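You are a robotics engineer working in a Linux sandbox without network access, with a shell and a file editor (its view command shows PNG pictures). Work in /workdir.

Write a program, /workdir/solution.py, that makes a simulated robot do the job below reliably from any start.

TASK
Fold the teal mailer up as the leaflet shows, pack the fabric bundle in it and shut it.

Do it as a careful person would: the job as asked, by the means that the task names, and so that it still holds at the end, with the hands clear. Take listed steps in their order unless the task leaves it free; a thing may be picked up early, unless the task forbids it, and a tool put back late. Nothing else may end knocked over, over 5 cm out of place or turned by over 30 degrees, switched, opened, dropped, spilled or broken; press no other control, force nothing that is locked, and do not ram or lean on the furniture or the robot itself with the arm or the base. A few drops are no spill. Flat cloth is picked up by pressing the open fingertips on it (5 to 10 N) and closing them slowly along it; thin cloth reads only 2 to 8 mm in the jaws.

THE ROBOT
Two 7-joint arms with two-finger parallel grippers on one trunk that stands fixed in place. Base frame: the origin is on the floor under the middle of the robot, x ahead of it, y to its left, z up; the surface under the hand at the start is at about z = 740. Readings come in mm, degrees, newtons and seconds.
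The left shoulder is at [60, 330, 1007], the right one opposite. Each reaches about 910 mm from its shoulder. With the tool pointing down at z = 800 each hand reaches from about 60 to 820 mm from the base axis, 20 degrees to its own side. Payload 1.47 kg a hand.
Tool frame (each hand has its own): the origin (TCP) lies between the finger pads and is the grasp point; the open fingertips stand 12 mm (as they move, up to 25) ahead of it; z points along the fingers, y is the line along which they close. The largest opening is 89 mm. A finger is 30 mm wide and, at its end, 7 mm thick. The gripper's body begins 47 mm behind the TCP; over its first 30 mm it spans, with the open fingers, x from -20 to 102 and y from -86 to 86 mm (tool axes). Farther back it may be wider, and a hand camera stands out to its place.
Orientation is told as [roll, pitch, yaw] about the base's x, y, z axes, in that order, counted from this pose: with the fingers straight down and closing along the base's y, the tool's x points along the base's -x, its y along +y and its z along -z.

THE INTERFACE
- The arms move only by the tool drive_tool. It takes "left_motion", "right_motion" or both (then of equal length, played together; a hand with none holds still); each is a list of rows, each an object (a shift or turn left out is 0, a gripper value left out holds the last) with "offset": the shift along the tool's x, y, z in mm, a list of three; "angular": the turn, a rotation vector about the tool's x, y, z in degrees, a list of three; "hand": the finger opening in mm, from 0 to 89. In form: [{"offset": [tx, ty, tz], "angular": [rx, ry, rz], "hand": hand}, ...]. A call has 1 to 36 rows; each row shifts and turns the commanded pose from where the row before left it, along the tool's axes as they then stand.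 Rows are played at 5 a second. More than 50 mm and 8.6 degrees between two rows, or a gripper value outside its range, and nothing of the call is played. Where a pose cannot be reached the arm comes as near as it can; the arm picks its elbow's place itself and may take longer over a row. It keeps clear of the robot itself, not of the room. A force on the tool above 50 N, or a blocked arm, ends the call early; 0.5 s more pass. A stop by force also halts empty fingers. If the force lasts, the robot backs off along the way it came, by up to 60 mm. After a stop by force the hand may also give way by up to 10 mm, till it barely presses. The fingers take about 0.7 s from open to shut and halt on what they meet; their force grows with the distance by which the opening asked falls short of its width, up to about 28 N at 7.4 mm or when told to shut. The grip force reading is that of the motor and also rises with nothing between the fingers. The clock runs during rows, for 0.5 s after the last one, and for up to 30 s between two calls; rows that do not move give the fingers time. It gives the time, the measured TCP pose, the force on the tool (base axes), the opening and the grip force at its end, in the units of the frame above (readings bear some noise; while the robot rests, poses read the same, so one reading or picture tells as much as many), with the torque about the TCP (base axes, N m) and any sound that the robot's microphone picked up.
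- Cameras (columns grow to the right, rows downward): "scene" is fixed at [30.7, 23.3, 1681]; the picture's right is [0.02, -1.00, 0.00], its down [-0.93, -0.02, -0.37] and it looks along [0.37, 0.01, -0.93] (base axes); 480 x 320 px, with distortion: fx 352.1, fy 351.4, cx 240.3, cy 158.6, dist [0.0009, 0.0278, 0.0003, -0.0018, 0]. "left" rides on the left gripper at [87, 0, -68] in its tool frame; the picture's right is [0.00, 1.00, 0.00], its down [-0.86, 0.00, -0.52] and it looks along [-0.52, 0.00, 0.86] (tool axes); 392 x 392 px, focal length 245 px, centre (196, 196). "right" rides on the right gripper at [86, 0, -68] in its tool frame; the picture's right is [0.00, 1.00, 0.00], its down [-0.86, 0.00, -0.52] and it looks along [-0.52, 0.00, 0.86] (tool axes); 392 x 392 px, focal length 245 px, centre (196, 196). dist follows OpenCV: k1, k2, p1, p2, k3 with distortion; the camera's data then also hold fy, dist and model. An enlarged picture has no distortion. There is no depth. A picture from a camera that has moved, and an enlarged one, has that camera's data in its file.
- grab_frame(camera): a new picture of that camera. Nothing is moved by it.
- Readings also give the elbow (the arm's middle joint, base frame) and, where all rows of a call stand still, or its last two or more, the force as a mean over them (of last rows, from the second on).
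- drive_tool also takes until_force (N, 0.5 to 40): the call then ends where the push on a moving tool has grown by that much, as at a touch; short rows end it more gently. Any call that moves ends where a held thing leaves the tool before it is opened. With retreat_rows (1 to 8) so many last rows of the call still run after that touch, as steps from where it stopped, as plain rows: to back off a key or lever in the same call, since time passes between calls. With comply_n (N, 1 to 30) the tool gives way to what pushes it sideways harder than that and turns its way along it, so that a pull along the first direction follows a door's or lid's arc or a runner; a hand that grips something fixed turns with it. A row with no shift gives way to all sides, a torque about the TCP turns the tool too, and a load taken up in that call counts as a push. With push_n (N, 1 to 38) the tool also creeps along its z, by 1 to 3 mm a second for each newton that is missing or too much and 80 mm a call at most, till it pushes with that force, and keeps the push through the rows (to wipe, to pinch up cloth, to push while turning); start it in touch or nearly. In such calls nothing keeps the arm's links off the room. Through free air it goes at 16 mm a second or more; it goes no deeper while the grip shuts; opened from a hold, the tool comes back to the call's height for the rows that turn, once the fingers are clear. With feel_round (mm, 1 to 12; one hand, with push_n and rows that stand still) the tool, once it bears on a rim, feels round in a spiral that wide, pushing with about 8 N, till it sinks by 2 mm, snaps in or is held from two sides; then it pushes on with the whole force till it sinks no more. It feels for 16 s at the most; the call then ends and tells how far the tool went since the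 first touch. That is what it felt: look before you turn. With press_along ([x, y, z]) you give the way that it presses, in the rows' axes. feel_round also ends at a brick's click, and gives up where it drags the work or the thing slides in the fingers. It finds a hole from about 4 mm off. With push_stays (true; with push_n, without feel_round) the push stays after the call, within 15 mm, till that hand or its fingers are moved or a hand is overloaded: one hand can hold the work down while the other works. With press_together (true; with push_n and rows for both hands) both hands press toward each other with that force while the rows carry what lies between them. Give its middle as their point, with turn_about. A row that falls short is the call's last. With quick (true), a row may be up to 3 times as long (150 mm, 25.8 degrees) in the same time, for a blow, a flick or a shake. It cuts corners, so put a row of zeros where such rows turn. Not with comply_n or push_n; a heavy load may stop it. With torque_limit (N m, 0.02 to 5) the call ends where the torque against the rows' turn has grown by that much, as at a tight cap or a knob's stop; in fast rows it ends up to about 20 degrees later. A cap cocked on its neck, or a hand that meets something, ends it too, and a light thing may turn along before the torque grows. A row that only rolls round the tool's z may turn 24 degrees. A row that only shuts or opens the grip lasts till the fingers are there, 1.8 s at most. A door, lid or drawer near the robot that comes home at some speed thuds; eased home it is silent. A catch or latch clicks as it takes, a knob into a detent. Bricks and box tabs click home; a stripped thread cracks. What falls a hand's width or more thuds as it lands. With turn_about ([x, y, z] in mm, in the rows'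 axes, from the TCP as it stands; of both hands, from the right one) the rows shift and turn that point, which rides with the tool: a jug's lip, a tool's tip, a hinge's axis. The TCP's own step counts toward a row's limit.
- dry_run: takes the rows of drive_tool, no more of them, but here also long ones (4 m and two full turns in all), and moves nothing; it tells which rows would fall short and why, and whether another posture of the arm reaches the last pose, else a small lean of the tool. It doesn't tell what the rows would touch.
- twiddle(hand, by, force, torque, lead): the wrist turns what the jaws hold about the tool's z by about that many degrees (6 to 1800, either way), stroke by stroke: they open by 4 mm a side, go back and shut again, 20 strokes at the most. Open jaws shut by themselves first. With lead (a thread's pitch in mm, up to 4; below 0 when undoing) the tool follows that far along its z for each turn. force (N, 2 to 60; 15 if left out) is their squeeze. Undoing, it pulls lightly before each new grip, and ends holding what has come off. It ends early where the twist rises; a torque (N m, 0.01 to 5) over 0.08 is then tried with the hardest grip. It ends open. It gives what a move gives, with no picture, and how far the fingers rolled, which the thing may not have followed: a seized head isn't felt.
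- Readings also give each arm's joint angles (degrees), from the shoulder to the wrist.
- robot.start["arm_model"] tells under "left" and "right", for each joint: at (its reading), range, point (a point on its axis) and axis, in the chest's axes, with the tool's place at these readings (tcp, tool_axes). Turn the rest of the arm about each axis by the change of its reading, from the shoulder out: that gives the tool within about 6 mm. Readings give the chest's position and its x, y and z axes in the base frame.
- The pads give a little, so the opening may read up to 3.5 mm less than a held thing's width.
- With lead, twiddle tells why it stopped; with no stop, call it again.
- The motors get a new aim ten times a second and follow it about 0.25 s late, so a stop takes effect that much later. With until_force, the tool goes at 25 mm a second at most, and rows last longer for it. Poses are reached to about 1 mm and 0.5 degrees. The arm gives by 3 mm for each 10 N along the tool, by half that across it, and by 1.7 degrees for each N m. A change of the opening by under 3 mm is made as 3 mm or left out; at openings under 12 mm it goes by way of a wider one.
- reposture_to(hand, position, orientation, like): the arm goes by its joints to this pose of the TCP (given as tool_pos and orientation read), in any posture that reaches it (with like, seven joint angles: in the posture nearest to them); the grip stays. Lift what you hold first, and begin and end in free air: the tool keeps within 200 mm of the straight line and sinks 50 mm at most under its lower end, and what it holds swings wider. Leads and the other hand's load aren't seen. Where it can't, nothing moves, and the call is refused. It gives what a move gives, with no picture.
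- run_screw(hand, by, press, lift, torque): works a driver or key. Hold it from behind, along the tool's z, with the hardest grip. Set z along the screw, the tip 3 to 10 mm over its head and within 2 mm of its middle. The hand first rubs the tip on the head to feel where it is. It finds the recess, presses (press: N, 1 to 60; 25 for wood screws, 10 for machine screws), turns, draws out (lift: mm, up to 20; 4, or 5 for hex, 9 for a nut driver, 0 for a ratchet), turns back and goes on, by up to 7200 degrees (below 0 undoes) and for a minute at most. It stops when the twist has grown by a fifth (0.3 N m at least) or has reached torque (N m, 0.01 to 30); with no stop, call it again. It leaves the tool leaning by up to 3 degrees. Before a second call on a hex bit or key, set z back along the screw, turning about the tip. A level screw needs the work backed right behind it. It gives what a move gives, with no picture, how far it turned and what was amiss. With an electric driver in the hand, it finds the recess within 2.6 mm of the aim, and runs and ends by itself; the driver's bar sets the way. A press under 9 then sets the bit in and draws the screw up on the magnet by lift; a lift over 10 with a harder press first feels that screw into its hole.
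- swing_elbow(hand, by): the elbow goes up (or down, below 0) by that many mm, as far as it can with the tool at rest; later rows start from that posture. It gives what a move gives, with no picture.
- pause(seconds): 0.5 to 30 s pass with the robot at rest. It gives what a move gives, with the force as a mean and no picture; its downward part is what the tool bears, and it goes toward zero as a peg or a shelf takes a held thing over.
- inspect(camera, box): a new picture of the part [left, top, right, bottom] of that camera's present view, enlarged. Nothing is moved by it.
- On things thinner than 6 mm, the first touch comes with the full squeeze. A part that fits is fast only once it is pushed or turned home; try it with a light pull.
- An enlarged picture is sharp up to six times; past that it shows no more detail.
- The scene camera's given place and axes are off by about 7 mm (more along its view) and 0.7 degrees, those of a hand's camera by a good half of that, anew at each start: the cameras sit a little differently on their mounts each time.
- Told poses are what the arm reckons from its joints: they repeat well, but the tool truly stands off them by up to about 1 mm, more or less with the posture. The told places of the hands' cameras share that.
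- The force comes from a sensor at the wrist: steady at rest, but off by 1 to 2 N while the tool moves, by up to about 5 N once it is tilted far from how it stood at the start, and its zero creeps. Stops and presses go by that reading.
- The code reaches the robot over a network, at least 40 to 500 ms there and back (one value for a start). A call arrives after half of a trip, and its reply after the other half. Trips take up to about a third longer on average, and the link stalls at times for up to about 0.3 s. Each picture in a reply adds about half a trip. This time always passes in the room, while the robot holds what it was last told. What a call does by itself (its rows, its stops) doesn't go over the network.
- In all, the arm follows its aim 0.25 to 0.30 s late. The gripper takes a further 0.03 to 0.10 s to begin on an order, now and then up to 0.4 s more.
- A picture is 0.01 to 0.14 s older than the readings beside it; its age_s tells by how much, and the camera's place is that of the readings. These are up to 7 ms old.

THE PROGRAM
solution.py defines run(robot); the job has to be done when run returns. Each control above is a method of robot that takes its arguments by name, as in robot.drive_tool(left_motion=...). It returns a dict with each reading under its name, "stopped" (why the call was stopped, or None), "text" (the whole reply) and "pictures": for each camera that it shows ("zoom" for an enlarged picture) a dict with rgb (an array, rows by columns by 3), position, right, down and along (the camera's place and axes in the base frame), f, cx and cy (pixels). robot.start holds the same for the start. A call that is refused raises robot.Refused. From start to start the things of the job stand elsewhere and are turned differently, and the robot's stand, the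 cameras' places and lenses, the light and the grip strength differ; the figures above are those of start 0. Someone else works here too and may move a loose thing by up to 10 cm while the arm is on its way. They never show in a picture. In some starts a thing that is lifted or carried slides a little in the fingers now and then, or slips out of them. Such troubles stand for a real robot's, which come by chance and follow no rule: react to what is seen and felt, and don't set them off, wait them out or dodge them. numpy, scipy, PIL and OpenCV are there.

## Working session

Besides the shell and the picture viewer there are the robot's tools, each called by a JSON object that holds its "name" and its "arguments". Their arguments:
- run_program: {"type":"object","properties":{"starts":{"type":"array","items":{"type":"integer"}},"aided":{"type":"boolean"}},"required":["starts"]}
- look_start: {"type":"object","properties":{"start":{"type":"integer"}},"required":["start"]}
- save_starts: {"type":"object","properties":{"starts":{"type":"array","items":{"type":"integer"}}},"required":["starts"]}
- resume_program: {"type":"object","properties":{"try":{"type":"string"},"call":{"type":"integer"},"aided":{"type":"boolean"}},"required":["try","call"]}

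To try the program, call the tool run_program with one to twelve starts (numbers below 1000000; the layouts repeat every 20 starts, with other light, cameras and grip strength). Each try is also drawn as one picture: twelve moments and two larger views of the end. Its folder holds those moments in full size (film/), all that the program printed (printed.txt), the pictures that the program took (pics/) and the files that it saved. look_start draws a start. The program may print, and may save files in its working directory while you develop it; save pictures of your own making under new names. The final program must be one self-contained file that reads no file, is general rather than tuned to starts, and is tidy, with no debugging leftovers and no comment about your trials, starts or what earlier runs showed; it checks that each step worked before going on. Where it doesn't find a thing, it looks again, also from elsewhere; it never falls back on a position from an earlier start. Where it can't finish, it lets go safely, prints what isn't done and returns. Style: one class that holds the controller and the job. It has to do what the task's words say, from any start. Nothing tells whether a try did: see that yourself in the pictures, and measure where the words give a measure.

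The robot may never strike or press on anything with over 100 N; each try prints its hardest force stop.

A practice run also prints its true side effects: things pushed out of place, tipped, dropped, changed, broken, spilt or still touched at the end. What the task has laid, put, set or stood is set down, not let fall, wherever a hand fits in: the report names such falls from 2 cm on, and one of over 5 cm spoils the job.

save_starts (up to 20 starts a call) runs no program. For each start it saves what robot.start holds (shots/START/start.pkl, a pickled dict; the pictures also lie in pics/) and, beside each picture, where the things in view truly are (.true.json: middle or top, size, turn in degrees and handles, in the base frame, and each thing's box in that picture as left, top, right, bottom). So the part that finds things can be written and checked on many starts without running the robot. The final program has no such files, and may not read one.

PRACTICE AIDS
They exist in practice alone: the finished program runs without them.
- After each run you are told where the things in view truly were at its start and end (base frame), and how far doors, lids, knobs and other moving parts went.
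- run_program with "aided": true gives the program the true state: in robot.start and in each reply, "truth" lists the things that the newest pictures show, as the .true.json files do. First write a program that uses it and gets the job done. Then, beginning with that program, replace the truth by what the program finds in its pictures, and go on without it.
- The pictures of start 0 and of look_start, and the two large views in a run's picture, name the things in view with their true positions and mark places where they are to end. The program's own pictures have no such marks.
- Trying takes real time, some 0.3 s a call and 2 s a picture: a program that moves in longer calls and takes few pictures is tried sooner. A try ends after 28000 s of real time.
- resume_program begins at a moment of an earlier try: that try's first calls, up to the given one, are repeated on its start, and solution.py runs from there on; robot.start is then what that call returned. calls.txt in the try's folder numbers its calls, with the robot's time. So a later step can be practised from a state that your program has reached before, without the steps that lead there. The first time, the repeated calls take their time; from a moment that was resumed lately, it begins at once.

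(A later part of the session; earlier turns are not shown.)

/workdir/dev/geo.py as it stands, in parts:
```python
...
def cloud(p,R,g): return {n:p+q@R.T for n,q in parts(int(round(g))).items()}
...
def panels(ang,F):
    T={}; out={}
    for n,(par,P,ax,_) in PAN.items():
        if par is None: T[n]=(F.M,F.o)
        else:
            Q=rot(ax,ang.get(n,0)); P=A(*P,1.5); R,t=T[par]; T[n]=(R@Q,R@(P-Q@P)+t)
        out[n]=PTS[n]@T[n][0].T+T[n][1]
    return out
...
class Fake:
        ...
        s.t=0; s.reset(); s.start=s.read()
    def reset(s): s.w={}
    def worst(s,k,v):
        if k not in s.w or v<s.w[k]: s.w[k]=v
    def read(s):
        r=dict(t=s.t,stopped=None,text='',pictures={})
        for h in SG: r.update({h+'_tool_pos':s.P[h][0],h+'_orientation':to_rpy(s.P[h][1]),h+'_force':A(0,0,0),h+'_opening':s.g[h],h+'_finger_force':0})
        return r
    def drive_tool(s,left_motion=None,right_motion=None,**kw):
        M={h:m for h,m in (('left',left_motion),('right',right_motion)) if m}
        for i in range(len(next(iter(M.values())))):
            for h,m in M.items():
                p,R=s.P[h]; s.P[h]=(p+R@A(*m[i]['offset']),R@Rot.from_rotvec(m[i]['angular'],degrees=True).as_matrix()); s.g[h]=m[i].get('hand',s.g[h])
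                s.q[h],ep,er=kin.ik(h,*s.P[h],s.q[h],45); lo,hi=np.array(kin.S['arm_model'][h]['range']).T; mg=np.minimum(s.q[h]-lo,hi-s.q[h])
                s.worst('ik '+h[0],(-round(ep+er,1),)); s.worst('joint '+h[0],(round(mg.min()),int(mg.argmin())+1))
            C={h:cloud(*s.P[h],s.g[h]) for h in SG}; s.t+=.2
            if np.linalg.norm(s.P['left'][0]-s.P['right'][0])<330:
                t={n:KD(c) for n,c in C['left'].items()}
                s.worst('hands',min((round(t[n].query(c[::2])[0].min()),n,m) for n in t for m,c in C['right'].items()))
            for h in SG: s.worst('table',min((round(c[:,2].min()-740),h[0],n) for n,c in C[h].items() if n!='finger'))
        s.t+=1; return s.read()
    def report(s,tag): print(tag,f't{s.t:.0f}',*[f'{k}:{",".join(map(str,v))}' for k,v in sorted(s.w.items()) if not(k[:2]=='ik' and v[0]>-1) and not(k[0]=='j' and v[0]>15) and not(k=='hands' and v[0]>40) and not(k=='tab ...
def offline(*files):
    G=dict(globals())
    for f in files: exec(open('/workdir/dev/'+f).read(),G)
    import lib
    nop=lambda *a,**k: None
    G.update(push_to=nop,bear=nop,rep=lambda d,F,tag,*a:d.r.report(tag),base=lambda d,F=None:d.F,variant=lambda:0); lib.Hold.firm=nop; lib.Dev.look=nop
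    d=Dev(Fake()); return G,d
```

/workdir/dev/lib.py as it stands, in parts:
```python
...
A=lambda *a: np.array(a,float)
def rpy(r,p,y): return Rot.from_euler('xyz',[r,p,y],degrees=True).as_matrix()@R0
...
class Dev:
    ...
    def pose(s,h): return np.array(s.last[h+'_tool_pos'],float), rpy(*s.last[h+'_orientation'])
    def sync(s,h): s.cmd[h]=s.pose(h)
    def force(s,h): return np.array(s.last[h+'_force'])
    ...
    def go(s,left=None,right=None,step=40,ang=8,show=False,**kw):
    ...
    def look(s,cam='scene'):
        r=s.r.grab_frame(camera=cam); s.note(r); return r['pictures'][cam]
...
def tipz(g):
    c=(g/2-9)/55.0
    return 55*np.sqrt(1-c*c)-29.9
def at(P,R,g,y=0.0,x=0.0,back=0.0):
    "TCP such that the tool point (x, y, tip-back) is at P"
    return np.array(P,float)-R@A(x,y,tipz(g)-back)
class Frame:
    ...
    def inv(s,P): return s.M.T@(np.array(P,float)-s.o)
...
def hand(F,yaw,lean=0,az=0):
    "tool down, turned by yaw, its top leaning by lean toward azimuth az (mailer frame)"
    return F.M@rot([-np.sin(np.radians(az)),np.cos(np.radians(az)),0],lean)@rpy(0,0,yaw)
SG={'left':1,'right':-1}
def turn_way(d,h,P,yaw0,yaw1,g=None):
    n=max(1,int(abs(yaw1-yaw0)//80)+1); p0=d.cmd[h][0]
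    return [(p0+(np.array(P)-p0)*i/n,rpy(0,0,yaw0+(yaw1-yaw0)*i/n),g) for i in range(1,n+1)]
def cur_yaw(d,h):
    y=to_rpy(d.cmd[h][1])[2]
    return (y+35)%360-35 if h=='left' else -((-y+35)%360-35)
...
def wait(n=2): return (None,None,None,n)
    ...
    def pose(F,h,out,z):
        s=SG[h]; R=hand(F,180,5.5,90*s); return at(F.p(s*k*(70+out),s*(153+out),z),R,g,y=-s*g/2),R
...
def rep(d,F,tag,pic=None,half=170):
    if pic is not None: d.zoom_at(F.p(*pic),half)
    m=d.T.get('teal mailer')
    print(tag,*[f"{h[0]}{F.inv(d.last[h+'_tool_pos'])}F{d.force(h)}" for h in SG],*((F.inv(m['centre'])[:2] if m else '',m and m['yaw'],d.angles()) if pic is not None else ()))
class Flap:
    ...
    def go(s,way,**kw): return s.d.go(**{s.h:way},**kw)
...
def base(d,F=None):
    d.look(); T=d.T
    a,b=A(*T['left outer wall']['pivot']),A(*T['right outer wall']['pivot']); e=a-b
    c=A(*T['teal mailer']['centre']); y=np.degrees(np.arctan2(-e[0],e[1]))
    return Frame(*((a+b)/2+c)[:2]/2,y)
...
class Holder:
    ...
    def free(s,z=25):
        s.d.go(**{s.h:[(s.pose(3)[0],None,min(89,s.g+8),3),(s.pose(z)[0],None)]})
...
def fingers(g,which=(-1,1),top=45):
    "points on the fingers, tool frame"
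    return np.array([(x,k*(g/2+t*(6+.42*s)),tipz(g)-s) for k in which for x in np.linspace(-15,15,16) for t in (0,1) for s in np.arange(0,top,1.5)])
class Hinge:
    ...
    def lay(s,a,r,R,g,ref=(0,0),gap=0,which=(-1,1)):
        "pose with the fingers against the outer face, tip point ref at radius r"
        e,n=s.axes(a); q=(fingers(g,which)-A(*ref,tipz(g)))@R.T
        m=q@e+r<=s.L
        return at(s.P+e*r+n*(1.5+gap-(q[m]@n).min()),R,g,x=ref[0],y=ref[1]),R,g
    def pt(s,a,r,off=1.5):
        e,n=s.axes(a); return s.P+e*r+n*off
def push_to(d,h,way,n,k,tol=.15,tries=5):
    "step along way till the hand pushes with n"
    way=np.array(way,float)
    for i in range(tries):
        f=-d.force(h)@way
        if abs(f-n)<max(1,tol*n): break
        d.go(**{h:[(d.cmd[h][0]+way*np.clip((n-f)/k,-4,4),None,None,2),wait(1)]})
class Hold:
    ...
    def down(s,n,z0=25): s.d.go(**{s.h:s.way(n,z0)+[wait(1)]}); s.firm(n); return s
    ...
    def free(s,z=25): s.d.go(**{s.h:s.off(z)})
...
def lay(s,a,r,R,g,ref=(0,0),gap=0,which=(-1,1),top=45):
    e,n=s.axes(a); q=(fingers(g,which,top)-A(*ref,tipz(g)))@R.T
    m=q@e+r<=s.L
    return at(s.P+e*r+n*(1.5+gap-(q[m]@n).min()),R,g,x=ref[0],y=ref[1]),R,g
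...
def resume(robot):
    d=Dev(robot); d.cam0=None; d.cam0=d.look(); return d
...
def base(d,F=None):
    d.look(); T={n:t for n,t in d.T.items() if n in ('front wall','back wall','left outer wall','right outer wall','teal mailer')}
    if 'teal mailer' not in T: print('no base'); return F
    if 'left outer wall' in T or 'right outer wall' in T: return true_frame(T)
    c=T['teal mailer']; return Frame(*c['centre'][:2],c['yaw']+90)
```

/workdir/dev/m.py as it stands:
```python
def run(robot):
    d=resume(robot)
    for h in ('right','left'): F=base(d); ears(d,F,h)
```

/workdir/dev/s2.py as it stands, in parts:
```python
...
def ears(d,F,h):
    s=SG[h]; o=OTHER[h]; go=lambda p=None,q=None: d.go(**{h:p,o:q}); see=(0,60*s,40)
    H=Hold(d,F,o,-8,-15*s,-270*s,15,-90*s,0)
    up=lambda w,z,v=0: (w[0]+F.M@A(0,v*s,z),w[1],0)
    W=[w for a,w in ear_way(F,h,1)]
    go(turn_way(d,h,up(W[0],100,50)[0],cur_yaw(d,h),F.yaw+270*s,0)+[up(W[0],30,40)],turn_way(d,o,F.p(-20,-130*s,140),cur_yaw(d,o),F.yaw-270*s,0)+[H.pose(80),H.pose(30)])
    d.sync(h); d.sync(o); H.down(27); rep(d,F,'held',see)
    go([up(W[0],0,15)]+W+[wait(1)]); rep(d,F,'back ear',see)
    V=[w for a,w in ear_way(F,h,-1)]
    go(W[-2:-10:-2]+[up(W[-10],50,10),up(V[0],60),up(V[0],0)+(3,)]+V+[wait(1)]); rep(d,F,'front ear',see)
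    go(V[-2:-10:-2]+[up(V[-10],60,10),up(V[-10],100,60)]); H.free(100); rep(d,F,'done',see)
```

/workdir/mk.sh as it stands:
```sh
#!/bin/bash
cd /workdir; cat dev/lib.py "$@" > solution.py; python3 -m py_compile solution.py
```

```bash
cd /workdir; cat >> dev/lib.py <<'E'
OTHER={'left':'right','right':'left'}
def fly(d,F,top=240,**to):
    "to: hand=(pose, yaw): up, over (turning at the hand's own side) and down to the pose"
    ways={}
    for h,(w,yaw) in to.items():
        p=d.cmd[h][0]; y0=cur_yaw(d,h); y1=F.yaw+yaw; z=max(p[2],F.o[2]+top); way=[(A(p[0],p[1],z),rpy(0,0,y0))]
        if abs(y1-y0)>40:
            q=F.p(10,200*SG[h],0); q[2]=z; n=int(abs(y1-y0)//80)+1; way+=[(q,None)]+[(q,rpy(0,0,y0+(y1-y0)*i/n)) for i in range(1,n+1)]
        ways[h]=way+[(A(w[0][0],w[0][1],z),w[1],w[2]),w]
    d.go(step=48,ang=8.4,**ways)
E
python3 - <<'E'
s=open('/workdir/dev/s2.py').read()
a=s.index("    go(turn_way(d,h,up(W[0]"); b=s.index("    d.sync(h); d.sync(o)")
s=s[:a]+"    fly(d,F,**{h:(up(W[0],30,45),270*s),o:(H.pose(30),-270*s)})\n"+s[b:]
open('/workdir/dev/s2.py','w').write(s)
s=open('/workdir/dev/geo.py').read()
s=s.replace("            for h in SG: s.worst('table'","""            if s.box:
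                for h in M:
                    for n,c in C[h].items():
                        D,I=s.box[0].query(c[::2],distance_upper_bound=9)
                        for m in set(s.box[1][I[D<9]]): s.worst(f'{h[0]}.{n}-{m}',(round(D[D<9][s.box[1][I[D<9]]==m].min()-1.5),))
            for h in SG: s.worst('table'""")
s=s.replace("    def reset(s)","""    box=None
    def setbox(s,ang,F,skip=()):
        P={n:q for n,q in panels(ang,F).items() if n not in skip}; s.box=(KD(np.vstack(list(P.values()))),np.concatenate([[n]*len(q) for n,q in P.items()]))
    def reset(s)""")
s=s.replace("def offline","def place(d,h,p,yaw):\n    d.go(**{h:turn_way(d,h,p,cur_yaw(d,h),yaw)}); d.r.reset()\ndef offline")
open('/workdir/dev/geo.py','w').write(s)
E
cat > dev/c2.py <<'E'
from geo import *
G,d=offline('s2.py'); d.F=F=Frame(365,60,0)
place(d,'left',F.p(130,-10,240),0); place(d,'right',F.p(0,-172,120),-270)
d.r.setbox(dict(FW=84,BW=87,L=8),F,skip=('LBE','LFE','RBE','RFE'))
for h in ('right','left'): G['ears'](d,F,h)
E
cd dev; time python3 c2.py
```

```text
held t26 joint l:10,7 l.body-L:-1 l.body-TF:-1 l.finger-base:-1 table:29,l,knuckle
back ear t32 hands:29,body,body r.body-L:-1 r.body-RLW:-1 r.body-TF:-1 r.finger-BW:7 r.finger-L:5 r.finger-RLW:4 r.knuckle-L:-1 r.knuckle-RLW:-1 table:29,l,knuckle
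front ear t42 hands:28,body,body r.body-L:-1 r.body-RLW:-1 r.body-TF:0 r.finger-FW:1 r.knuckle-FW:3 r.knuckle-L:2 r.knuckle-RLW:1 table:29,l,knuckle
done t47 hands:31,body,body l.body-L:-1 l.body-TF:-1 l.finger-base:-1 l.knuckle-TF:5 r.finger-FW:5 r.knuckle-FW:5 table:29,l,knuckle
held t53 r.body-L:-1 r.body-TF:-1 r.finger-base:-1 table:29,r,knuckle
back ear t60 hands:28,body,body l.body-L:-1 l.body-LLW:-1 l.body-TF:-1 l.finger-BW:7 l.finger-L:5 l.finger-LLW:4 l.knuckle-L:-1 l.knuckle-LLW:-1 table:29,r,knuckle
front ear t69 hands:28,body,body joint l:11,4 l.body-L:-1 l.body-LLW:-1 l.body-TF:0 l.finger-FW:1 l.knuckle-FW:3 l.knuckle-L:2 l.knuckle-LLW:1 table:29,r,knuckle
done t74 hands:31,body,body l.finger-FW:5 l.knuckle-FW:5 r.body-L:-1 r.body-TF:-1 r.finger-base:-1 r.knuckle-TF:5 table:29,r,knuckle
real	0m51.561s
user	0m51.305s
sys	0m0.220s
```

```bash
cd /workdir/dev; cat > c4.py <<'E'
from geo import *
F=Frame(0,0,0); s=1;k=1;w=83
T=[]
for ang in (dict(FW=84,BW=80,L=4),dict(FW=84,BW=87,L=8)):
    P=panels(ang,F); T.append(KD(np.vstack([q for n,q in P.items() if n not in('LBE',)])))
up=A(k*np.cos(np.radians(w)),0,np.sin(np.radians(w))); inn=A(-k*up[2],0,k*up[0])
E=Hinge(F,A(54*k,99.8*s,1.5)+up*16,(0,s,0),inn,52)
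for a in (-30,0,30,60,90,120,145,165):
    res=[]
    for yaw in (270,290,250):
      for lean in (25,30,35):
        for az in (75,90,110,130,150,170):
            R=hand(F,yaw,lean,az); p=E.lay(a,38+9*np.cos(np.radians(a)),R,0,top=24)[0]; p[2]+=F.o[2]+21-(p+R[:,2]*tipz(0))[2]
            C=np.vstack(list(cloud(p,R,0).values()))[::3]
            res.append((round(min(t.query(C,distance_upper_bound=40)[0].min() for t in T)-1.5),yaw,lean,az))
    print(a,*[f'{g}:{y}/{l}/{z}' for g,y,l,z in sorted(res,key=lambda r:(-min(r[0],8),r[2],abs(r[1]-270)))[:9]])
E
time python3 c4.py
```

```text
-30 11:270/30/75 11:270/30/90 14:250/30/75 9:250/30/90 17:270/35/75 17:270/35/90 13:290/35/75 23:250/35/75 18:250/35/90
0 10:270/25/75 12:270/25/90 8:270/25/110 11:290/25/75 12:290/25/90 9:290/25/110 14:250/25/75 12:250/25/90 9:250/25/110
30 11:270/25/75 12:270/25/90 11:270/25/110 10:270/25/130 13:270/25/150 12:290/25/75 11:290/25/90 12:290/25/110 12:290/25/130
60 11:270/25/110 9:270/25/130 10:290/25/110 11:290/25/130 12:290/25/150 13:290/25/170 11:270/30/90 10:270/30/110 11:270/30/130
90 12:270/25/150 15:270/25/170 8:290/25/110 10:290/25/130 8:290/25/150 13:290/25/170 10:250/25/150 13:250/25/170 8:270/30/130
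120 11:270/25/150 15:270/25/170 12:290/25/170 11:250/25/170 12:270/30/150 14:270/30/170 11:290/30/150 11:290/30/170 13:250/30/150
145 8:270/25/170 9:270/30/150 14:270/30/170 12:290/30/170 10:250/30/170 12:270/35/150 13:270/35/170 10:290/35/150 10:290/35/170
165 9:270/35/170 8:290/35/170 5:270/30/170 4:290/30/170 4:270/35/150 4:290/35/150 3:250/35/170 0:290/25/170 0:250/35/150
real	0m26.868s
user	0m26.674s
sys	0m0.214s
```

```bash
cd /workdir; cat > dev/s2.py <<'E'
def ear_way(F,h,k,w=83):
    "k=1 back ear, -1 front ear"
    s=SG[h]; up=A(k*np.cos(np.radians(w)),0,np.sin(np.radians(w))); inn=A(-k*up[2],0,k*up[0])
    E=Hinge(F,A(54*k,99.8*s,1.5)+up*16,(0,s,0),inn,52); out=[]
    for a in range(-30,163,8):
        lean=np.interp(a,(100,160),(28,32)) if k>0 else np.interp(a,(20,100),(0,10)); az=np.interp(a,(15,100),(90,165)) if k>0 else 110
        R=hand(F,270*s,lean,az*s); p=E.lay(a,38+9*np.cos(np.radians(a)),R,0,top=24)[0]
        p[2]+=F.o[2]+(20 if k>0 else 17)-(p+R[:,2]*tipz(0))[2]
        out.append((p,R,0))
    return out
def ears(d,F,h):
    s=SG[h]; o=OTHER[h]; go=lambda p=None,q=None: d.go(**{h:p,o:q}); see=(0,60*s,40)
    H=Hold(d,F,o,-5,-22*s,-270*s,20,-125*s,0)
    up=lambda w,z,v=0,u=0: (w[0]+F.M@A(u,v*s,z),w[1],0)
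    W=ear_way(F,h,1)
    fly(d,F,**{h:(up(W[0],30,45),270*s),o:(H.pose(30),-270*s)})
    d.sync(h); d.sync(o); H.down(27); rep(d,F,'held')
    go([up(W[0],0,15)]+W+[wait(1)]); rep(d,F,'back ear',see)
    V=ear_way(F,h,-1)
    go(W[-2:-10:-2]+[up(W[-10],45,15,-10),up(V[0],55),up(V[0],0)+(3,)]+V+[wait(1)]); rep(d,F,'front ear',see)
    go(V[-2:-10:-2]+[up(V[-10],60,10),up(V[-10],100,60)]); H.free(100); rep(d,F,'done',see)
E
./mk.sh dev/s2.py dev/m.py; cd dev; sed -i "s/for h in ('right','left')/for h in ('right',)/" c2.py; python3 c2.py
```

```text
held t25 joint l:10,7 l.body-FW:3 l.finger-base:-1 l.knuckle-FW:2 table:23,l,knuckle
back ear t32 hands:27,body,body joint r:4,5 table:23,l,knuckle
front ear t42 hands:30,body,body ik r:-1.2 joint r:0,5 r.finger-FW:2 r.knuckle-FW:2 table:23,l,knuckle
done t47 hands:40,body,body joint r:10,5 l.body-FW:5 l.finger-base:-1 l.knuckle-FW:-1 r.finger-FW:5 r.knuckle-FW:5 table:23,l,knuckle
```

{"name": "resume_program", "arguments": {"try": "029_start15", "call": 53, "aided": true}}

```text
start 15: the program ran to its end; ended at 208 s after 30 calls; force stops 0; side effects: none; picture: runs/031_start15/film.png
truly, at the start (base frame, mm): teal mailer middle [398.0, 80.0, 741.0], turned -92.0 degrees; fabric bundle middle [529.0, -235.0, 755.0], turned 160.0 degrees; teal mailer inside top [402.0, 80.0, 743.0], turned -92.0 degrees; teal mailer left outer wall middle [402.0, 207.0, 741.0], turned to 0.0 degrees (shut 90.0, open 0.0); teal mailer left back ear middle [478.0, 201.0, 741.0], turned to 0.0 degrees (shut 90.0, open 0.0); teal mailer left wall top middle [403.0, 234.0, 741.0], turned to 0.0 degrees (shut 90.0, open 0.0); teal mailer left inner wall middle [403.0, 260.0, 741.0], turned to 0.0 degrees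 (shut 90.0, open 0.0); teal mailer left front ear middle [325.0, 206.0, 741.0], turned to -0.0 degrees (shut 90.0, open 0.0); teal mailer back wall middle [475.0, 78.0, 741.0], turned to -0.0 degrees (shut 90.0, open 0.0); teal mailer right inner wall middle [392.0, -100.0, 741.0], turned to 0.0 degrees (shut 90.0, open 0.0); teal mailer left lid wing middle [556.0, 184.0, 741.0], turned to 0.0 degrees (shut 90.0, open 0.0); teal mailer right wall top middle [393.0, -74.0, 741.0], turned to 0.0 degrees (shut 90.0, open 0.0); teal mailer front wall middle [320.0, 83.0, 741.0], turned to 0.0 degrees (shut 90.0, open 0.0); teal mailer right back ear middle [470.0, -45.0, 741.0], turned to 0.0 degrees (shut 90.0, open 0.0); teal mailer right outer wall middle [394.0, -47.0, 741.0], turned to 0.0 degrees (shut 90.0, open 0.0); teal mailer lid middle [551.0, 75.0, 741.0], turned to -0.0 degrees (shut 90.0, open 0.0)
truly, at the end (base frame, mm): teal mailer middle [368.0, 61.0, 741.0], turned -93.0 degrees; fabric bundle middle [529.0, -235.0, 755.0], turned 160.0 degrees; teal mailer inside top [372.0, 61.0, 743.0], turned -93.0 degrees; teal mailer lid middle [433.0, 58.0, 840.0], turned to 7.9 degrees (shut 90.0, open 0.0); teal mailer tuck flap middle [436.0, 57.0, 912.0], turned to 1.1 degrees (shut 90.0, open 0.0); teal mailer front wall middle [309.0, 64.0, 764.0], turned to 78.8 degrees (shut 90.0, open 0.0); teal mailer left lid wing middle [438.0, 166.0, 842.0], turned to 0.1 degrees (shut 90.0, open 0.0); teal mailer right lid wing middle [427.0, -51.0, 842.0], turned to 0.1 degrees (shut 90.0, open 0.0); teal mailer back wall middle [426.0, 58.0, 765.0], turned to 79.3 degrees (shut 90.0, open 0.0); teal mailer right front ear middle [327.0, -40.0, 768.0], turned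 to 82.9 degrees (shut 90.0, open 0.0); teal mailer left front ear middle [337.0, 165.0, 768.0], turned to 84.7 degrees (shut 90.0, open 0.0); teal mailer right back ear middle [398.0, -42.0, 768.0], turned to 85.6 degrees (shut 90.0, open 0.0); teal mailer left inner wall middle [377.0, 241.0, 742.0], turned to 0.0 degrees (shut 90.0, open 0.0); teal mailer left wall top middle [376.0, 215.0, 742.0], turned to 0.0 degrees (shut 90.0, open 0.0); teal mailer left back ear middle [408.0, 161.0, 768.0], turned to 86.0 degrees (shut 90.0, open 0.0); teal mailer left outer wall middle [374.0, 188.0, 742.0], turned to 0.0 degrees (shut 90.0, open 0.0)
truly, parts that move: teal mailer left outer wall turns from 90 (shut) to 0 (open) degrees: 0 at the start, 0 to 0 on the way, 0 at the end; teal mailer left back ear turns from 90 (shut) to 0 (open) degrees: 0 at the start, -11.7 to 159 on the way, 86 at the end; teal mailer left wall top turns from 90 (shut) to 0 (open) degrees: 0 at the start, 0 to 0 on the way, 0 at the end; teal mailer left inner wall turns from 90 (shut) to 0 (open) degrees: 0 at the start, 0 to 0 on the way, 0 at the end; teal mailer left front ear turns from 90 (shut) to 0 (open) degrees: -0 at the start, -18 to 156.6 on the way, 84.7 at the end; teal mailer back wall turns from 90 (shut) to 0 (open) degrees: -0 at the start, -0 to 86.7 on the way, 79.3 at the end; teal mailer right inner wall turns from 90 (shut) to 0 (open) degrees: 0 at the start, 0 to 0.3 on the way, 0.3 at the end; teal mailer left lid wing turns from 90 (shut) to 0 (open) degrees: 0 at the start, 0 to 0.1 on the way, 0.1 at the end
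held l[-9.9 13.1 29.5]F[ 0.7  1.6 24.6] r[ 100.2 -182.6   70.7]F[-0.1  0.3 -0.3]
back ear l[-9.9 13.2 29.5]F[ 0.6  0.2 23.4] r[ 25.1 -78.5  40.6]F[-0.7 -0.1 -0.3] [ 1.1 -0.5] -93.0 BW=77 FW=84 LBE=-12 LFE=-18 L=8 RBE=158 RFE=-18
front ear l[-9.9 13.2 29.5]F[ 1.1 -0.3 23.1] r[-31.  -81.8  40.7]F[0.5 0.1 0.4] [ 1.1 -0.5] -93.0 BW=77 FW=80 LBE=-12 LFE=-18 L=8 RBE=86 RFE=154
done l[-11.4  14.3 126.3]F[0.1 0.  0.1] r[ -20.6 -179.1  140.4]F[-0.2  0.1  0. ] [ 1.1 -0.5] -93.0 BW=77 FW=79 LBE=-12 LFE=-18 L=8 RBE=86 RFE=83 TF=1
held l[ 99.8 183.   72.5]F[ 0.4 -0.1  0. ] r[ -9.2 -12.8  29.5]F[ 0.4  0.4 24.3]
back ear l[25.2 77.6 40.3]F[-0.2  0.2 -0.4] r[ -9.2 -12.8  29.5]F[ 0.3  0.3 24.5] [1.3 1.7] -93.0 BW=79 FW=79 LBE=159 L=8 RBE=86 RFE=83
front ear l[-30.8  80.9  40.7]F[0.7 0.6 0. ] r[ -9.2 -12.8  29.5]F[ 0.5  0.2 24.6] [1.3 1.7] -93.0 BW=79 FW=79 LBE=86 LFE=157 L=8 RBE=86 RFE=83
done l[-19.3 178.5 141.1]F[ 0.5  0.  -0.5] r[-10.3 -15.6 126.6]F[ 0.3 -0.2 -0.2] [1.4 0.7] -93.0 BW=79 FW=79 LBE=86 LFE=85 L=8 RBE=86 RFE=83 TF=1
```

```bash
cd /workdir
cat > dev/s3.py <<'E'
def roll_way(F,h,u=-3):
    s=SG[h]; out=[]
    for t1,psi in [(a,np.interp(a,(25,90),(5,30))) for a in range(25,90,8)]+[(90,b) for b in range(30,181,10)]:
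        D=lambda a: A(0,s*np.cos(np.radians(a)),np.sin(np.radians(a)))
        P=A(u,103.2*s,1.5)+47*D(t1)+6.8*D(t1+psi/2); W=Hinge(F,P,(0,s,0),(0,0,1),50)
        lean=np.interp(psi,(50,100,170),(25,20,0)); R=hand(F,s*lean*.7,lean,90*s); r=np.interp(t1+psi,(60,120,200,270),(25,36,36,34))
        for g in range(56,5,-1):
            p=W.lay(t1+psi,r,R,g,ref=(0,-s*g/2),which=(-s,))[0]
            if psi<80 or ((p+fingers(g,(s,))@R.T-F.o)@F.M[:,1]*s).min()<106: break
        out.append((p,R,g))
    return out
def lift_way(F,h,r,z,angles,u=0):
    s=SG[h]; B=Hinge(F,(u,103.2*s,1.5),(0,s,0),(0,0,1),101); out=[]
    for a in angles:
        R=hand(F,270*s,np.interp(a,(10,50),(-2,15)),90*s); out.append((at(B.pt(a,r-np.interp(a,(0,30,90),(0,3,8)),1.5-z),R,0,x=-15),R,0))
    return out
def side(d,F,h):
    s=SG[h]; o=OTHER[h]; go=lambda p=None,q=None: d.go(**{h:p,o:q}); see=(0,100*s,30); V=F.M[:,1]*s
    H=Hold(d,F,o,0,-22*s,-270*s,14,-125*s,0); R=hand(F,270*s,-2,90*s); P=lambda v,z: (at(F.p(0,v*s,z),R,0,x=-15),R,0)
    fly(d,F,top=130,**{h:(P(212,25),270*s),o:(H.pose(30),-270*s)})
    d.sync(h); d.sync(o); H.down(22)
    go([P(212,4)+(3,),P(212,-2)+(2,),wait(1)]); push_to(d,h,(0,0,-1),3,2.5)
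    z=d.cmd[h][0][2]-P(0,0)[0][2]; n=7
    go([P(204,z+.3)+(2,),P(204-n/2,z+.6)+(3,),wait(1)]); push_to(d,h,-V,n,1.8); rep(d,F,'edge')
    r=s*F.inv(d.cmd[h][0]+R@A(-15,0,tipz(0)))[1]-103.2; print('r',r,'z',z)
    go(lift_way(F,h,r,z,list(np.arange(2,20,2))+list(range(20,41,4)))+[wait(1)]); rep(d,F,'40',see,110)
    go(lift_way(F,h,r,z,range(45,101,5))+[wait(1)]); rep(d,F,'100',see,110)
    go(lift_way(F,h,r,z,range(90,39,-10))+[P(215,70)]); rep(d,F,'free',see,110)
    W=roll_way(F,h)
    fly(d,F,top=130,**{h:((W[0][0]+V*25,)+W[0][1:],17*s)}); d.sync(h)
    for a,b in ((0,10),(10,16),(16,20),(20,23),(23,25)): go(W[a:b]+[wait(1)]); rep(d,F,f'roll {b} g{d.last[h+"_opening"]}',see,110)
    go([(None,None,0,4)]); rep(d,F,f'shut g{d.last[h+"_opening"]}',see,110)
    go([(None,None,30,3),(d.cmd[h][0]+A(0,0,80),None)]); H.free(100); rep(d,F,'done',see,110)
E
cat > dev/c2.py <<'E'
from geo import *
G,d=offline('s3.py'); d.F=F=Frame(368,60,-3)
for w in G['roll_way'](F,'left')[6::2]: print(F.inv(w[0]+w[1]@A(0,-w[2]/2,tipz(w[2]))),F.inv(w[0]+w[1]@A(0,w[2]/2,tipz(w[2]))),w[2])
place(d,'left',F.p(-19,178,141),270); place(d,'right',F.p(-10,-15,126),-270)
d.r.setbox(dict(FW=82,BW=82,L=8,LBE=86,LFE=86,RBE=86,RFE=86),F,skip=('LOW','LIW','LWT'))
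for h in ('left',): G['side'](d,F,h)
E
cd dev; time python3 c2.py
```

```text
[ -3.  124.2  85.9] [-19.8 172.6  63.3] 56
[-3.  91.9 90.1] [-19.8 140.3  67.5] 56
[-3.  82.2 86.2] [-19.8 130.6  63.6] 56
[-3.  69.9 74.6] [-19.2 118.9  52.8] 56
[-3.  63.8 62.3] [-16.5 109.4  43.8] 51
[-3.  62.  49.9] [-15.6 109.4  32.6] 52
[-3.  64.7 36.9] [-10.8 107.7  26. ] 45
[-3.  72.  25.7] [ -6.8 107.4  20.4] 36
[-3.  82.8 17.9] [ -3.8 105.8  16.7] 23
[-3.  94.9 14.5] [ -3.  105.9  14.5] 11
edge t26 joint r:12,7 r.finger-L:0 r.finger-TF:1 r.finger-base:-1 r.knuckle-TF:-1 table:28,r,knuckle
r 97.3 z -2.0
40 t30 table:28,r,knuckle
100 t33 table:28,r,knuckle
free t36 table:28,r,knuckle
roll 10 g56.0 t49 joint l:0,7 table:-6,l,knuckle
roll 16 g52.0 t52 hands:27,knuckle,body l.finger-LFE:3 table:28,r,knuckle
roll 20 g41.0 t54 hands:18,knuckle,body l.finger-LBE:4 l.finger-LFE:2 table:28,r,knuckle
roll 23 g23.0 t55 hands:18,knuckle,body l.finger-LBE:1 l.finger-LFE:1 table:28,r,knuckle
roll 25 g11.0 t57 hands:21,body,body l.finger-LBE:1 l.finger-LFE:1 table:28,r,knuckle
shut g0.0 t59 hands:24,body,body l.finger-LBE:-1 l.finger-LFE:-1 table:28,r,knuckle
done t63 hands:22,knuckle,body joint r:15,7 r.finger-base:-1 table:28,r,knuckle
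real	0m41.583s
user	0m40.451s
sys	0m0.794s
```

```bash
cd /workdir; python3 - <<'E'
s=open('dev/s3.py').read()
s=s.replace("for a in range(25,90,8)]","for a in range(36,90,6)]").replace("for g in range(56,5,-1):","for g in range(int(np.interp(t1,(50,84),(14,56))),5,-1):").replace("R=hand(F,s*lean*.7,lean,90*s)","R=hand(F,s*(lean*.6+np.interp(t1,(60,90),(10,0))),lean,90*s)").replace("17*s)})","25*s)})")
open('dev/s3.py','w').write(s)
open('dev/m.py','w').write('''def run(robot):
    d=resume(robot)
    for h in ('left',): F=base(d); side(d,F,h)
''')
E
./mk.sh dev/s3.py dev/m.py; tail -2 runs/031_start15/calls.txt
```

```text
82 207.3 s drive_tool
83 207.7 s inspect
```

{"name": "resume_program", "arguments": {"try": "031_start15", "call": 83, "aided": true}}

```text
start 15: the program ran to its end; ended at 269 s after 33 calls; force stops 0; side effects: none; picture: runs/032_start15/film.png
truly, at the start (base frame, mm): teal mailer middle [398.0, 80.0, 741.0], turned -92.0 degrees; fabric bundle middle [529.0, -235.0, 755.0], turned 160.0 degrees; teal mailer inside top [402.0, 80.0, 743.0], turned -92.0 degrees; teal mailer left outer wall middle [402.0, 207.0, 741.0], turned to 0.0 degrees (shut 90.0, open 0.0); teal mailer left back ear middle [478.0, 201.0, 741.0], turned to 0.0 degrees (shut 90.0, open 0.0); teal mailer left wall top middle [403.0, 234.0, 741.0], turned to 0.0 degrees (shut 90.0, open 0.0); teal mailer left inner wall middle [403.0, 260.0, 741.0], turned to 0.0 degrees (shut 90.0, open 0.0); teal mailer left front ear middle [325.0, 206.0, 741.0], turned to -0.0 degrees (shut 90.0, open 0.0); teal mailer back wall middle [475.0, 78.0, 741.0], turned to -0.0 degrees (shut 90.0, open 0.0); teal mailer right inner wall middle [392.0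, -100.0, 741.0], turned to 0.0 degrees (shut 90.0, open 0.0); teal mailer left lid wing middle [556.0, 184.0, 741.0], turned to 0.0 degrees (shut 90.0, open 0.0); teal mailer right wall top middle [393.0, -74.0, 741.0], turned to 0.0 degrees (shut 90.0, open 0.0); teal mailer front wall middle [320.0, 83.0, 741.0], turned to 0.0 degrees (shut 90.0, open 0.0); teal mailer right back ear middle [470.0, -45.0, 741.0], turned to 0.0 degrees (shut 90.0, open 0.0); teal mailer right outer wall middle [394.0, -47.0, 741.0], turned to 0.0 degrees (shut 90.0, open 0.0); teal mailer lid middle [551.0, 75.0, 741.0], turned to -0.0 degrees (shut 90.0, open 0.0)
truly, at the end (base frame, mm): teal mailer middle [368.0, 61.0, 741.0], turned -93.0 degrees; fabric bundle middle [529.0, -235.0, 755.0], turned 160.0 degrees; teal mailer inside top [372.0, 61.0, 743.0], turned -93.0 degrees; teal mailer lid middle [433.0, 58.0, 840.0], turned to 7.9 degrees (shut 90.0, open 0.0); teal mailer tuck flap middle [436.0, 57.0, 912.0], turned to 1.0 degrees (shut 90.0, open 0.0); teal mailer left lid wing middle [439.0, 166.0, 842.0], turned to 0.1 degrees (shut 90.0, open 0.0); teal mailer front wall middle [309.0, 64.0, 764.0], turned to 78.8 degrees (shut 90.0, open 0.0); teal mailer back wall middle [426.0, 58.0, 765.0], turned to 79.3 degrees (shut 90.0, open 0.0); teal mailer right lid wing middle [428.0, -51.0, 842.0], turned to 0.1 degrees (shut 90.0, open 0.0); teal mailer right front ear middle [327.0, -40.0, 768.0], turned to 82.9 degrees (shut 90.0, open 0.0); teal mailer left inner wall middle [377.0, 241.0, 743.0], turned to -1.5 degrees (shut 90.0, open 0.0); teal mailer right back ear middle [398.0, -42.0, 768.0], turned to 85.5 degrees (shut 90.0, open 0.0); teal mailer left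 wall top middle [376.0, 215.0, 742.0], turned to 3.2 degrees (shut 90.0, open 0.0); teal mailer left back ear middle [408.0, 161.0, 768.0], turned to 85.9 degrees (shut 90.0, open 0.0); teal mailer left front ear middle [338.0, 165.0, 768.0], turned to 84.7 degrees (shut 90.0, open 0.0); teal mailer left outer wall middle [374.0, 188.0, 742.0], turned to 0.0 degrees (shut 90.0, open 0.0)
truly, parts that move: teal mailer left outer wall turns from 90 (shut) to 0 (open) degrees: 0 at the start, 0 to 0.1 on the way, 0 at the end; teal mailer left back ear turns from 90 (shut) to 0 (open) degrees: 0 at the start, -11.7 to 159 on the way, 85.9 at the end; teal mailer left wall top turns from 90 (shut) to 0 (open) degrees: 0 at the start, 0 to 3.2 on the way, 3.2 at the end; teal mailer left inner wall turns from 90 (shut) to 0 (open) degrees: 0 at the start, -1.6 to 0 on the way, -1.5 at the end; teal mailer left front ear turns from 90 (shut) to 0 (open) degrees: -0 at the start, -18 to 156.6 on the way, 84.7 at the end; teal mailer back wall turns from 90 (shut) to 0 (open) degrees: -0 at the start, -0 to 86.7 on the way, 79.3 at the end; teal mailer right inner wall turns from 90 (shut) to 0 (open) degrees: 0 at the start, 0 to 0.3 on the way, 0.3 at the end; teal mailer left lid wing turns from 90 (shut) to 0 (open) degrees: 0 at the start, 0 to 0.1 on the way, 0.1 at the end
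edge l[  0.1 216.3  25. ]F[ 1.   6.3 -0.2] r[ -4.3 -10.7  28.9]F[-1.6 -1.9 21.8]
r 95.92494756105215 z -0.8400000000000318
40 l[  0.3 194.5  79.9]F[ 0.1  0.  -0.4] r[ -4.3 -10.8  28.9]F[-1.5 -1.9 21.7] [0.1 0. ] -93.0 BW=79 FW=79 LBE=86 LFE=85 LIW=-2 LWT=3 L=8 RBE=86 RFE=83
100 l[  0.3 110.9 107.9]F[ 0.2  0.2 -0.2] r[ -4.2 -10.8  28.9]F[-1.3 -2.1 21.9] [0.1 0. ] -93.0 BW=79 FW=79 LBE=86 LFE=85 LIW=-2 LWT=3 L=8 RBE=86 RFE=83
free l[  0.2 229.   94.8]F[ 0.4  0.3 -0.3] r[ -4.2 -10.7  28.9]F[-1.  -1.9 21.2] [0.1 0. ] -93.0 BW=79 FW=79 LBE=86 LFE=85 LIW=-2 LWT=3 L=8 RBE=86 RFE=83
!! left hand out of reach, approached as far as the arm can: row 1 (row 1: joint 1, 3, 7 at its end (1 is at the shoulder); short by 12.0 mm and 8.0 degrees)
!! left hand out of reach, approached as far as the arm can: row 1 (row 1: joint 1, 3, 7 at its end (1 is at the shoulder); short by 21.0 mm and 3.0 degrees)
roll 10 g14.0 l[ -1.4 217.7 123. ]F[ 0.1  0.  -0.1] r[ -4.2 -10.8  28.9]F[ 0.1 -0.2 21.4] [0.1 0. ] -93.0 BW=79 FW=79 LBE=86 LFE=85 LIW=-2 LWT=3 L=8 RBE=86 RFE=83
roll 16 g51.6 l[  3.2 193.4  88.9]F[ 0.5 -0.2 -0.4] r[ -4.2 -10.8  28.9]F[ 0.1  0.1 21.2] [0.1 0. ] -93.0 BW=79 FW=79 LBE=86 LFE=85 LIW=-2 LWT=3 L=8 RBE=86 RFE=83
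roll 20 g40.0 l[  4.8 194.9  70.5]F[ 0.2 -0.1 -0.3] r[ -4.2 -10.8  28.9]F[-0.1 -0.2 21.8] [0.1 0. ] -93.0 BW=79 FW=79 LBE=86 LFE=85 LIW=-2 LWT=3 L=8 RBE=86 RFE=83
roll 23 g22.8 l[  5.2 199.2  63.2]F[ 0.   0.1 -0.2] r[ -4.2 -10.8  28.9]F[ 0.2  0.  21.4] [0.1 0. ] -93.0 BW=79 FW=79 LBE=86 LFE=85 LIW=-2 LWT=3 L=8 RBE=86 RFE=83
roll 25 g10.8 l[  4.5 204.6  61.6]F[ 0.4  0.  -0.4] r[ -4.2 -10.8  28.9]F[ 0.1 -0.1 21.3] [0.1 0. ] -93.0 BW=79 FW=79 LBE=86 LFE=85 LIW=-2 LWT=3 L=8 RBE=86 RFE=83
shut g0.0 l[  4.9 204.6  61.7]F[ 0.1  0.1 -0.3] r[ -4.2 -10.8  28.9]F[ 0.3 -0.2 21.4] [0.1 0. ] -93.0 BW=79 FW=79 LBE=86 LFE=85 LIW=-2 LWT=3 L=8 RBE=86 RFE=83
done l[ 11.2 194.  139.6]F[ 0.4  0.1 -0.3] r[ -3.5 -12.7 126.8]F[ 0.2 -0.5  0.1] [0.1 0. ] -93.0 BW=79 FW=79 LBE=86 LFE=85 LIW=-2 LWT=3 L=8 RBE=86 RFE=83 TF=1
```

```bash
cd /workdir; sed -n 1,16p runs/032_start15/log.txt; sed -n 84,104p runs/032_start15/calls.txt; grep -n "preload\|Flap(" dev/e*.py | head; grep -l "side" dev/e*.py
```

```text
1 t211.7 l* [-0.2 -0.   0.3] F[ 0.5  0.1 -0.3] g0.0 r* [1.  0.7 0.3] F[-0.1  0.2  0.1] g0.0
2 t214.5 l  [-0.4 -0.3  0.2] F[ 0.4  0.  -0.1] g0.0 r* [-1.8 -0.2  7.5] F[-4.6 -4.3 17.7] g0.0
3 t216.1 l  [-0.3 -0.4  0.2] F[ 0.2  0.1 -0.1] g0.0 r* [-0.   1.4  9.2] F[-2.5 -3.  18.7] g0.0
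4 t217.7 l  [-0.3 -0.4  0.2] F[0.4 0.1 0. ] g0.0 r* [ 0.9  2.4 10.6] F[-1.5 -2.  21.7] g0.0
5 t219.9 l* [0.1 0.1 1.5] F[-1.5  0.9  5.9] g0.0 r  [ 0.9  2.4 10.6] F[-1.5 -1.9 21.8] g0.0
6 t221.4 l* [0.1 0.1 0.4] F[-0.3  0.4  2.9] g0.0 r  [ 0.9  2.4 10.6] F[-1.6 -1.9 21.6] g0.0
7 t223.6 l* [0.1 1.8 0.3] F[0.6 4.5 0. ] g0.0 r  [ 0.9  2.5 10.6] F[-1.6 -2.  21.9] g0.0
8 t225.1 l* [0.2 3.  0.4] F[ 1.   6.3 -0.2] g0.0 r  [ 0.9  2.5 10.6] F[-1.6 -1.9 21.8] g0.0
9 t229.2 l* [ 0.3 -0.1 -0.1] F[ 0.1  0.  -0.4] g0.0 r  [ 0.9  2.4 10.6] F[-1.5 -1.9 21.7] g0.0
10 t233.4 l* [ 0.3 -0.2 -0.2] F[ 0.2  0.2 -0.2] g0.0 r  [ 1.   2.4 10.6] F[-1.3 -2.1 21.9] g0.0
11 t236.7 l* [ 0.2 -0.1 -0.1] F[ 0.4  0.3 -0.3] g0.0 r  [ 1.   2.5 10.6] F[-1.  -1.9 21.2] g0.0
12 t247.6 l* [-0.2 -0.9 -0.2] F[ 0.6 -0.2 -0.4] g14.0 r  [ 1.   2.4 10.6] F[-0.2 -0.3 21.6] g0.0
13 t248.8 l* [  4.8 -11.5  84.4] F[ 0.3 -0.1 -0.2] g14.0 r  [ 1.   2.4 10.6] F[ 0.  -0.4 21.4] g0.0
14 t249.9 l* [13.7 93.9 25. ] F[ 0.1  0.  -0.1] g14.0 r  [ 1.   2.4 10.6] F[ 0.1 -0.2 21.4] g0.0
15 t252.9 l* [16.9 99.  20.8] F[ 0.5 -0.2 -0.4] g51.6 r  [ 1.   2.4 10.6] F[ 0.1  0.1 21.2] g0.0
16 t255.5 l* [ 15.4 102.   20.1] F[ 0.2 -0.1 -0.3] g40.0 r  [ 1.   2.4 10.6] F[-0.1 -0.2 21.8] g0.0
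84 208.5 s grab_frame
85 209.1 s grab_frame
86 211.7 s drive_tool
87 214.5 s drive_tool
88 216.1 s drive_tool
89 217.7 s drive_tool
90 219.9 s drive_tool
91 221.4 s drive_tool
92 223.6 s drive_tool
93 225.1 s drive_tool
94 229.2 s drive_tool
95 229.7 s inspect
96 233.4 s drive_tool
97 233.9 s inspect
98 236.7 s drive_tool
99 237.2 s inspect
100 247.6 s drive_tool
101 248.8 s drive_tool
102 249.9 s drive_tool
103 250.4 s inspect
104 252.9 s drive_tool
dev/e11.py:6:    f=Flap(d,F,'right',(-54,0),180,47,0,60); see=(-30,0,20)
dev/e11.py:19:    f=Flap(d,F,'right',(54,0),0,194,0,60); see=(60,0,70)
dev/e3.py
```

```bash
cd /workdir; cat > dev/m.py <<'E'
def run(robot):
    d=resume(robot); F=base(d); h='left'
    for i in range(7):
        d.go(left=[(d.cmd[h][0]+A(0,0,1),None,None,1)]); d.look()
        print(F.inv(d.last[h+'_tool_pos']),d.last['left_orientation'],d.force(h),d.last['left_torque'],[d.T.get(n,{}).get('now') for n in ('left outer wall','left wall top','left inner wall')],d.last['left_joint angles'] if i==0 else '')
    d.look('left')
E
./mk.sh dev/m.py
```

```text
(no output)
```

{"name": "resume_program", "arguments": {"try": "032_start15", "call": 93, "aided": true}}

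```text
start 15: the program ran to its end; ended at 240 s after 17 calls; force stops 0; side effects: club box is still touched; club box left inner is still touched; picture: runs/033_start15/film.png
truly, at the start (base frame, mm): teal mailer middle [398.0, 80.0, 741.0], turned -92.0 degrees; fabric bundle middle [529.0, -235.0, 755.0], turned 160.0 degrees; teal mailer inside top [402.0, 80.0, 743.0], turned -92.0 degrees; teal mailer left outer wall middle [402.0, 207.0, 741.0], turned to 0.0 degrees (shut 90.0, open 0.0); teal mailer left back ear middle [478.0, 201.0, 741.0], turned to 0.0 degrees (shut 90.0, open 0.0); teal mailer left wall top middle [403.0, 234.0, 741.0], turned to 0.0 degrees (shut 90.0, open 0.0); teal mailer left inner wall middle [403.0, 260.0, 741.0], turned to 0.0 degrees (shut 90.0, open 0.0); teal mailer left front ear middle [325.0, 206.0, 741.0], turned to -0.0 degrees (shut 90.0, open 0.0); teal mailer back wall middle [475.0, 78.0, 741.0], turned to -0.0 degrees (shut 90.0, open 0.0); teal mailer right inner wall middle [392.0, -100.0, 741.0], turned to 0.0 degrees (shut 90.0, open 0.0); teal mailer left lid wing middle [556.0, 184.0, 741.0], turned to 0.0 degrees (shut 90.0, open 0.0); teal mailer right wall top middle [393.0, -74.0, 741.0], turned to 0.0 degrees (shut 90.0, open 0.0); teal mailer front wall middle [320.0, 83.0, 741.0], turned to 0.0 degrees (shut 90.0, open 0.0); teal mailer right back ear middle [470.0, -45.0, 741.0], turned to 0.0 degrees (shut 90.0, open 0.0); teal mailer right outer wall middle [394.0, -47.0, 741.0], turned to 0.0 degrees (shut 90.0, open 0.0); teal mailer lid middle [551.0, 75.0, 741.0], turned to -0.0 degrees (shut 90.0, open 0.0)
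truly, at the end (base frame, mm): teal mailer middle [368.0, 61.0, 741.0], turned -93.0 degrees; fabric bundle middle [529.0, -235.0, 755.0], turned 160.0 degrees; teal mailer inside top [372.0, 61.0, 743.0], turned -93.0 degrees; teal mailer left inner wall middle [377.0, 241.0, 746.0], turned to 1.1 degrees (shut 90.0, open 0.0); teal mailer front wall middle [310.0, 64.0, 764.0], turned to 78.8 degrees (shut 90.0, open 0.0); teal mailer back wall middle [426.0, 58.0, 765.0], turned to 79.3 degrees (shut 90.0, open 0.0); teal mailer left wall top middle [376.0, 215.0, 744.0], turned to 1.5 degrees (shut 90.0, open 0.0); teal mailer left outer wall middle [375.0, 188.0, 743.0], turned to 2.7 degrees (shut 90.0, open 0.0); teal mailer right front ear middle [327.0, -40.0, 768.0], turned to 82.9 degrees (shut 90.0, open 0.0); teal mailer right back ear middle [398.0, -42.0, 768.0], turned to 85.6 degrees (shut 90.0, open 0.0); teal mailer lid middle [433.0, 58.0, 840.0], turned to 7.9 degrees (shut 90.0, open 0.0); teal mailer left front ear middle [338.0, 165.0, 768.0], turned to 84.7 degrees (shut 90.0, open 0.0); teal mailer right outer wall middle [362.0, -66.0, 742.0], turned to 0.1 degrees (shut 90.0, open 0.0); teal mailer left back ear middle [409.0, 161.0, 768.0], turned to 85.9 degrees (shut 90.0, open 0.0); teal mailer right lid wing middle [428.0, -51.0, 842.0], turned to 0.1 degrees (shut 90.0, open 0.0); teal mailer left lid wing middle [439.0, 166.0, 842.0], turned to 0.1 degrees (shut 90.0, open 0.0)
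truly, parts that move: teal mailer left outer wall turns from 90 (shut) to 0 (open) degrees: 0 at the start, 0 to 2.7 on the way, 2.7 at the end; teal mailer left back ear turns from 90 (shut) to 0 (open) degrees: 0 at the start, 0 to 86 on the way, 85.9 at the end; teal mailer left wall top turns from 90 (shut) to 0 (open) degrees: 0 at the start, 0 to 1.5 on the way, 1.5 at the end; teal mailer left inner wall turns from 90 (shut) to 0 (open) degrees: 0 at the start, 0 to 1.1 on the way, 1.1 at the end; teal mailer left front ear turns from 90 (shut) to 0 (open) degrees: -0 at the start, -0 to 84.7 on the way, 84.7 at the end; teal mailer back wall turns from 90 (shut) to 0 (open) degrees: -0 at the start, -0 to 79.3 on the way, 79.3 at the end; teal mailer right inner wall turns from 90 (shut) to 0 (open) degrees: 0 at the start, 0 to 0 on the way, 0 at the end; teal mailer left lid wing turns from 90 (shut) to 0 (open) degrees: 0 at the start, 0 to 0.1 on the way, 0.1 at the end
[  0.3 216.3  25. ] [0.1, 2.5, -92.7] [ 0.9  6.3 -0.2] [0.1, 0.03, -0.01] [0.1, 0.1, 0.0] [106.3, 40.9, -85.6, 153.4, 63.2, 44.1, 53.9]
[  0.3 216.   26.2] [0.2, 2.5, -92.7] [ 1.1  6.7 -0.4] [0.09, 0.04, 0.0] [0.4, 0.4, 0.3] 
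[  0.1 216.1  26.9] [0.2, 2.5, -92.7] [ 0.8  6.4 -0.3] [0.13, 0.03, -0.01] [0.9, 0.6, 0.5] 
[  0.3 216.   28. ] [0.2, 2.5, -92.6] [ 0.6  5.9 -0.1] [0.17, 0.04, -0.01] [1.4, 0.8, 0.6] 
[  0.3 215.9  29.5] [0.2, 2.4, -92.6] [ 0.4  6.  -0.3] [0.11, 0.05, -0.01] [1.9, 0.9, 0.7] 
[  0.1 215.9  30.4] [0.2, 2.5, -92.6] [ 0.4  5.9 -0.3] [0.12, 0.05, -0.01] [2.4, 1.1, 0.8] 
[  0.4 215.7  31.5] [0.2, 2.5, -92.7] [ 0.8  6.  -0.1] [0.16, 0.05, -0.01] [2.7, 1.5, 1.1]
```

```bash
cd /workdir; cat > dev/m.py <<'E'
def run(robot):
    d=resume(robot); F=base(d); h='left'; d.cmd[h]=(d.cmd[h][0]-A(0.2,3,0.4),hand(F,270,-2,90))
    W=lift_way(F,h,95.9,-.84,range(2,34,2))
    for i in range(0,16,2):
        d.go(left=W[i:i+2]); d.look()
        print(2*i+4,F.inv(d.last[h+'_tool_pos']),d.last['left_orientation'],d.force(h),[d.T.get(n,{}).get('now') for n in ('left outer wall','left wall top','left inner wall')])
E
./mk.sh dev/s3.py dev/m.py
```

```text
(no output)
```

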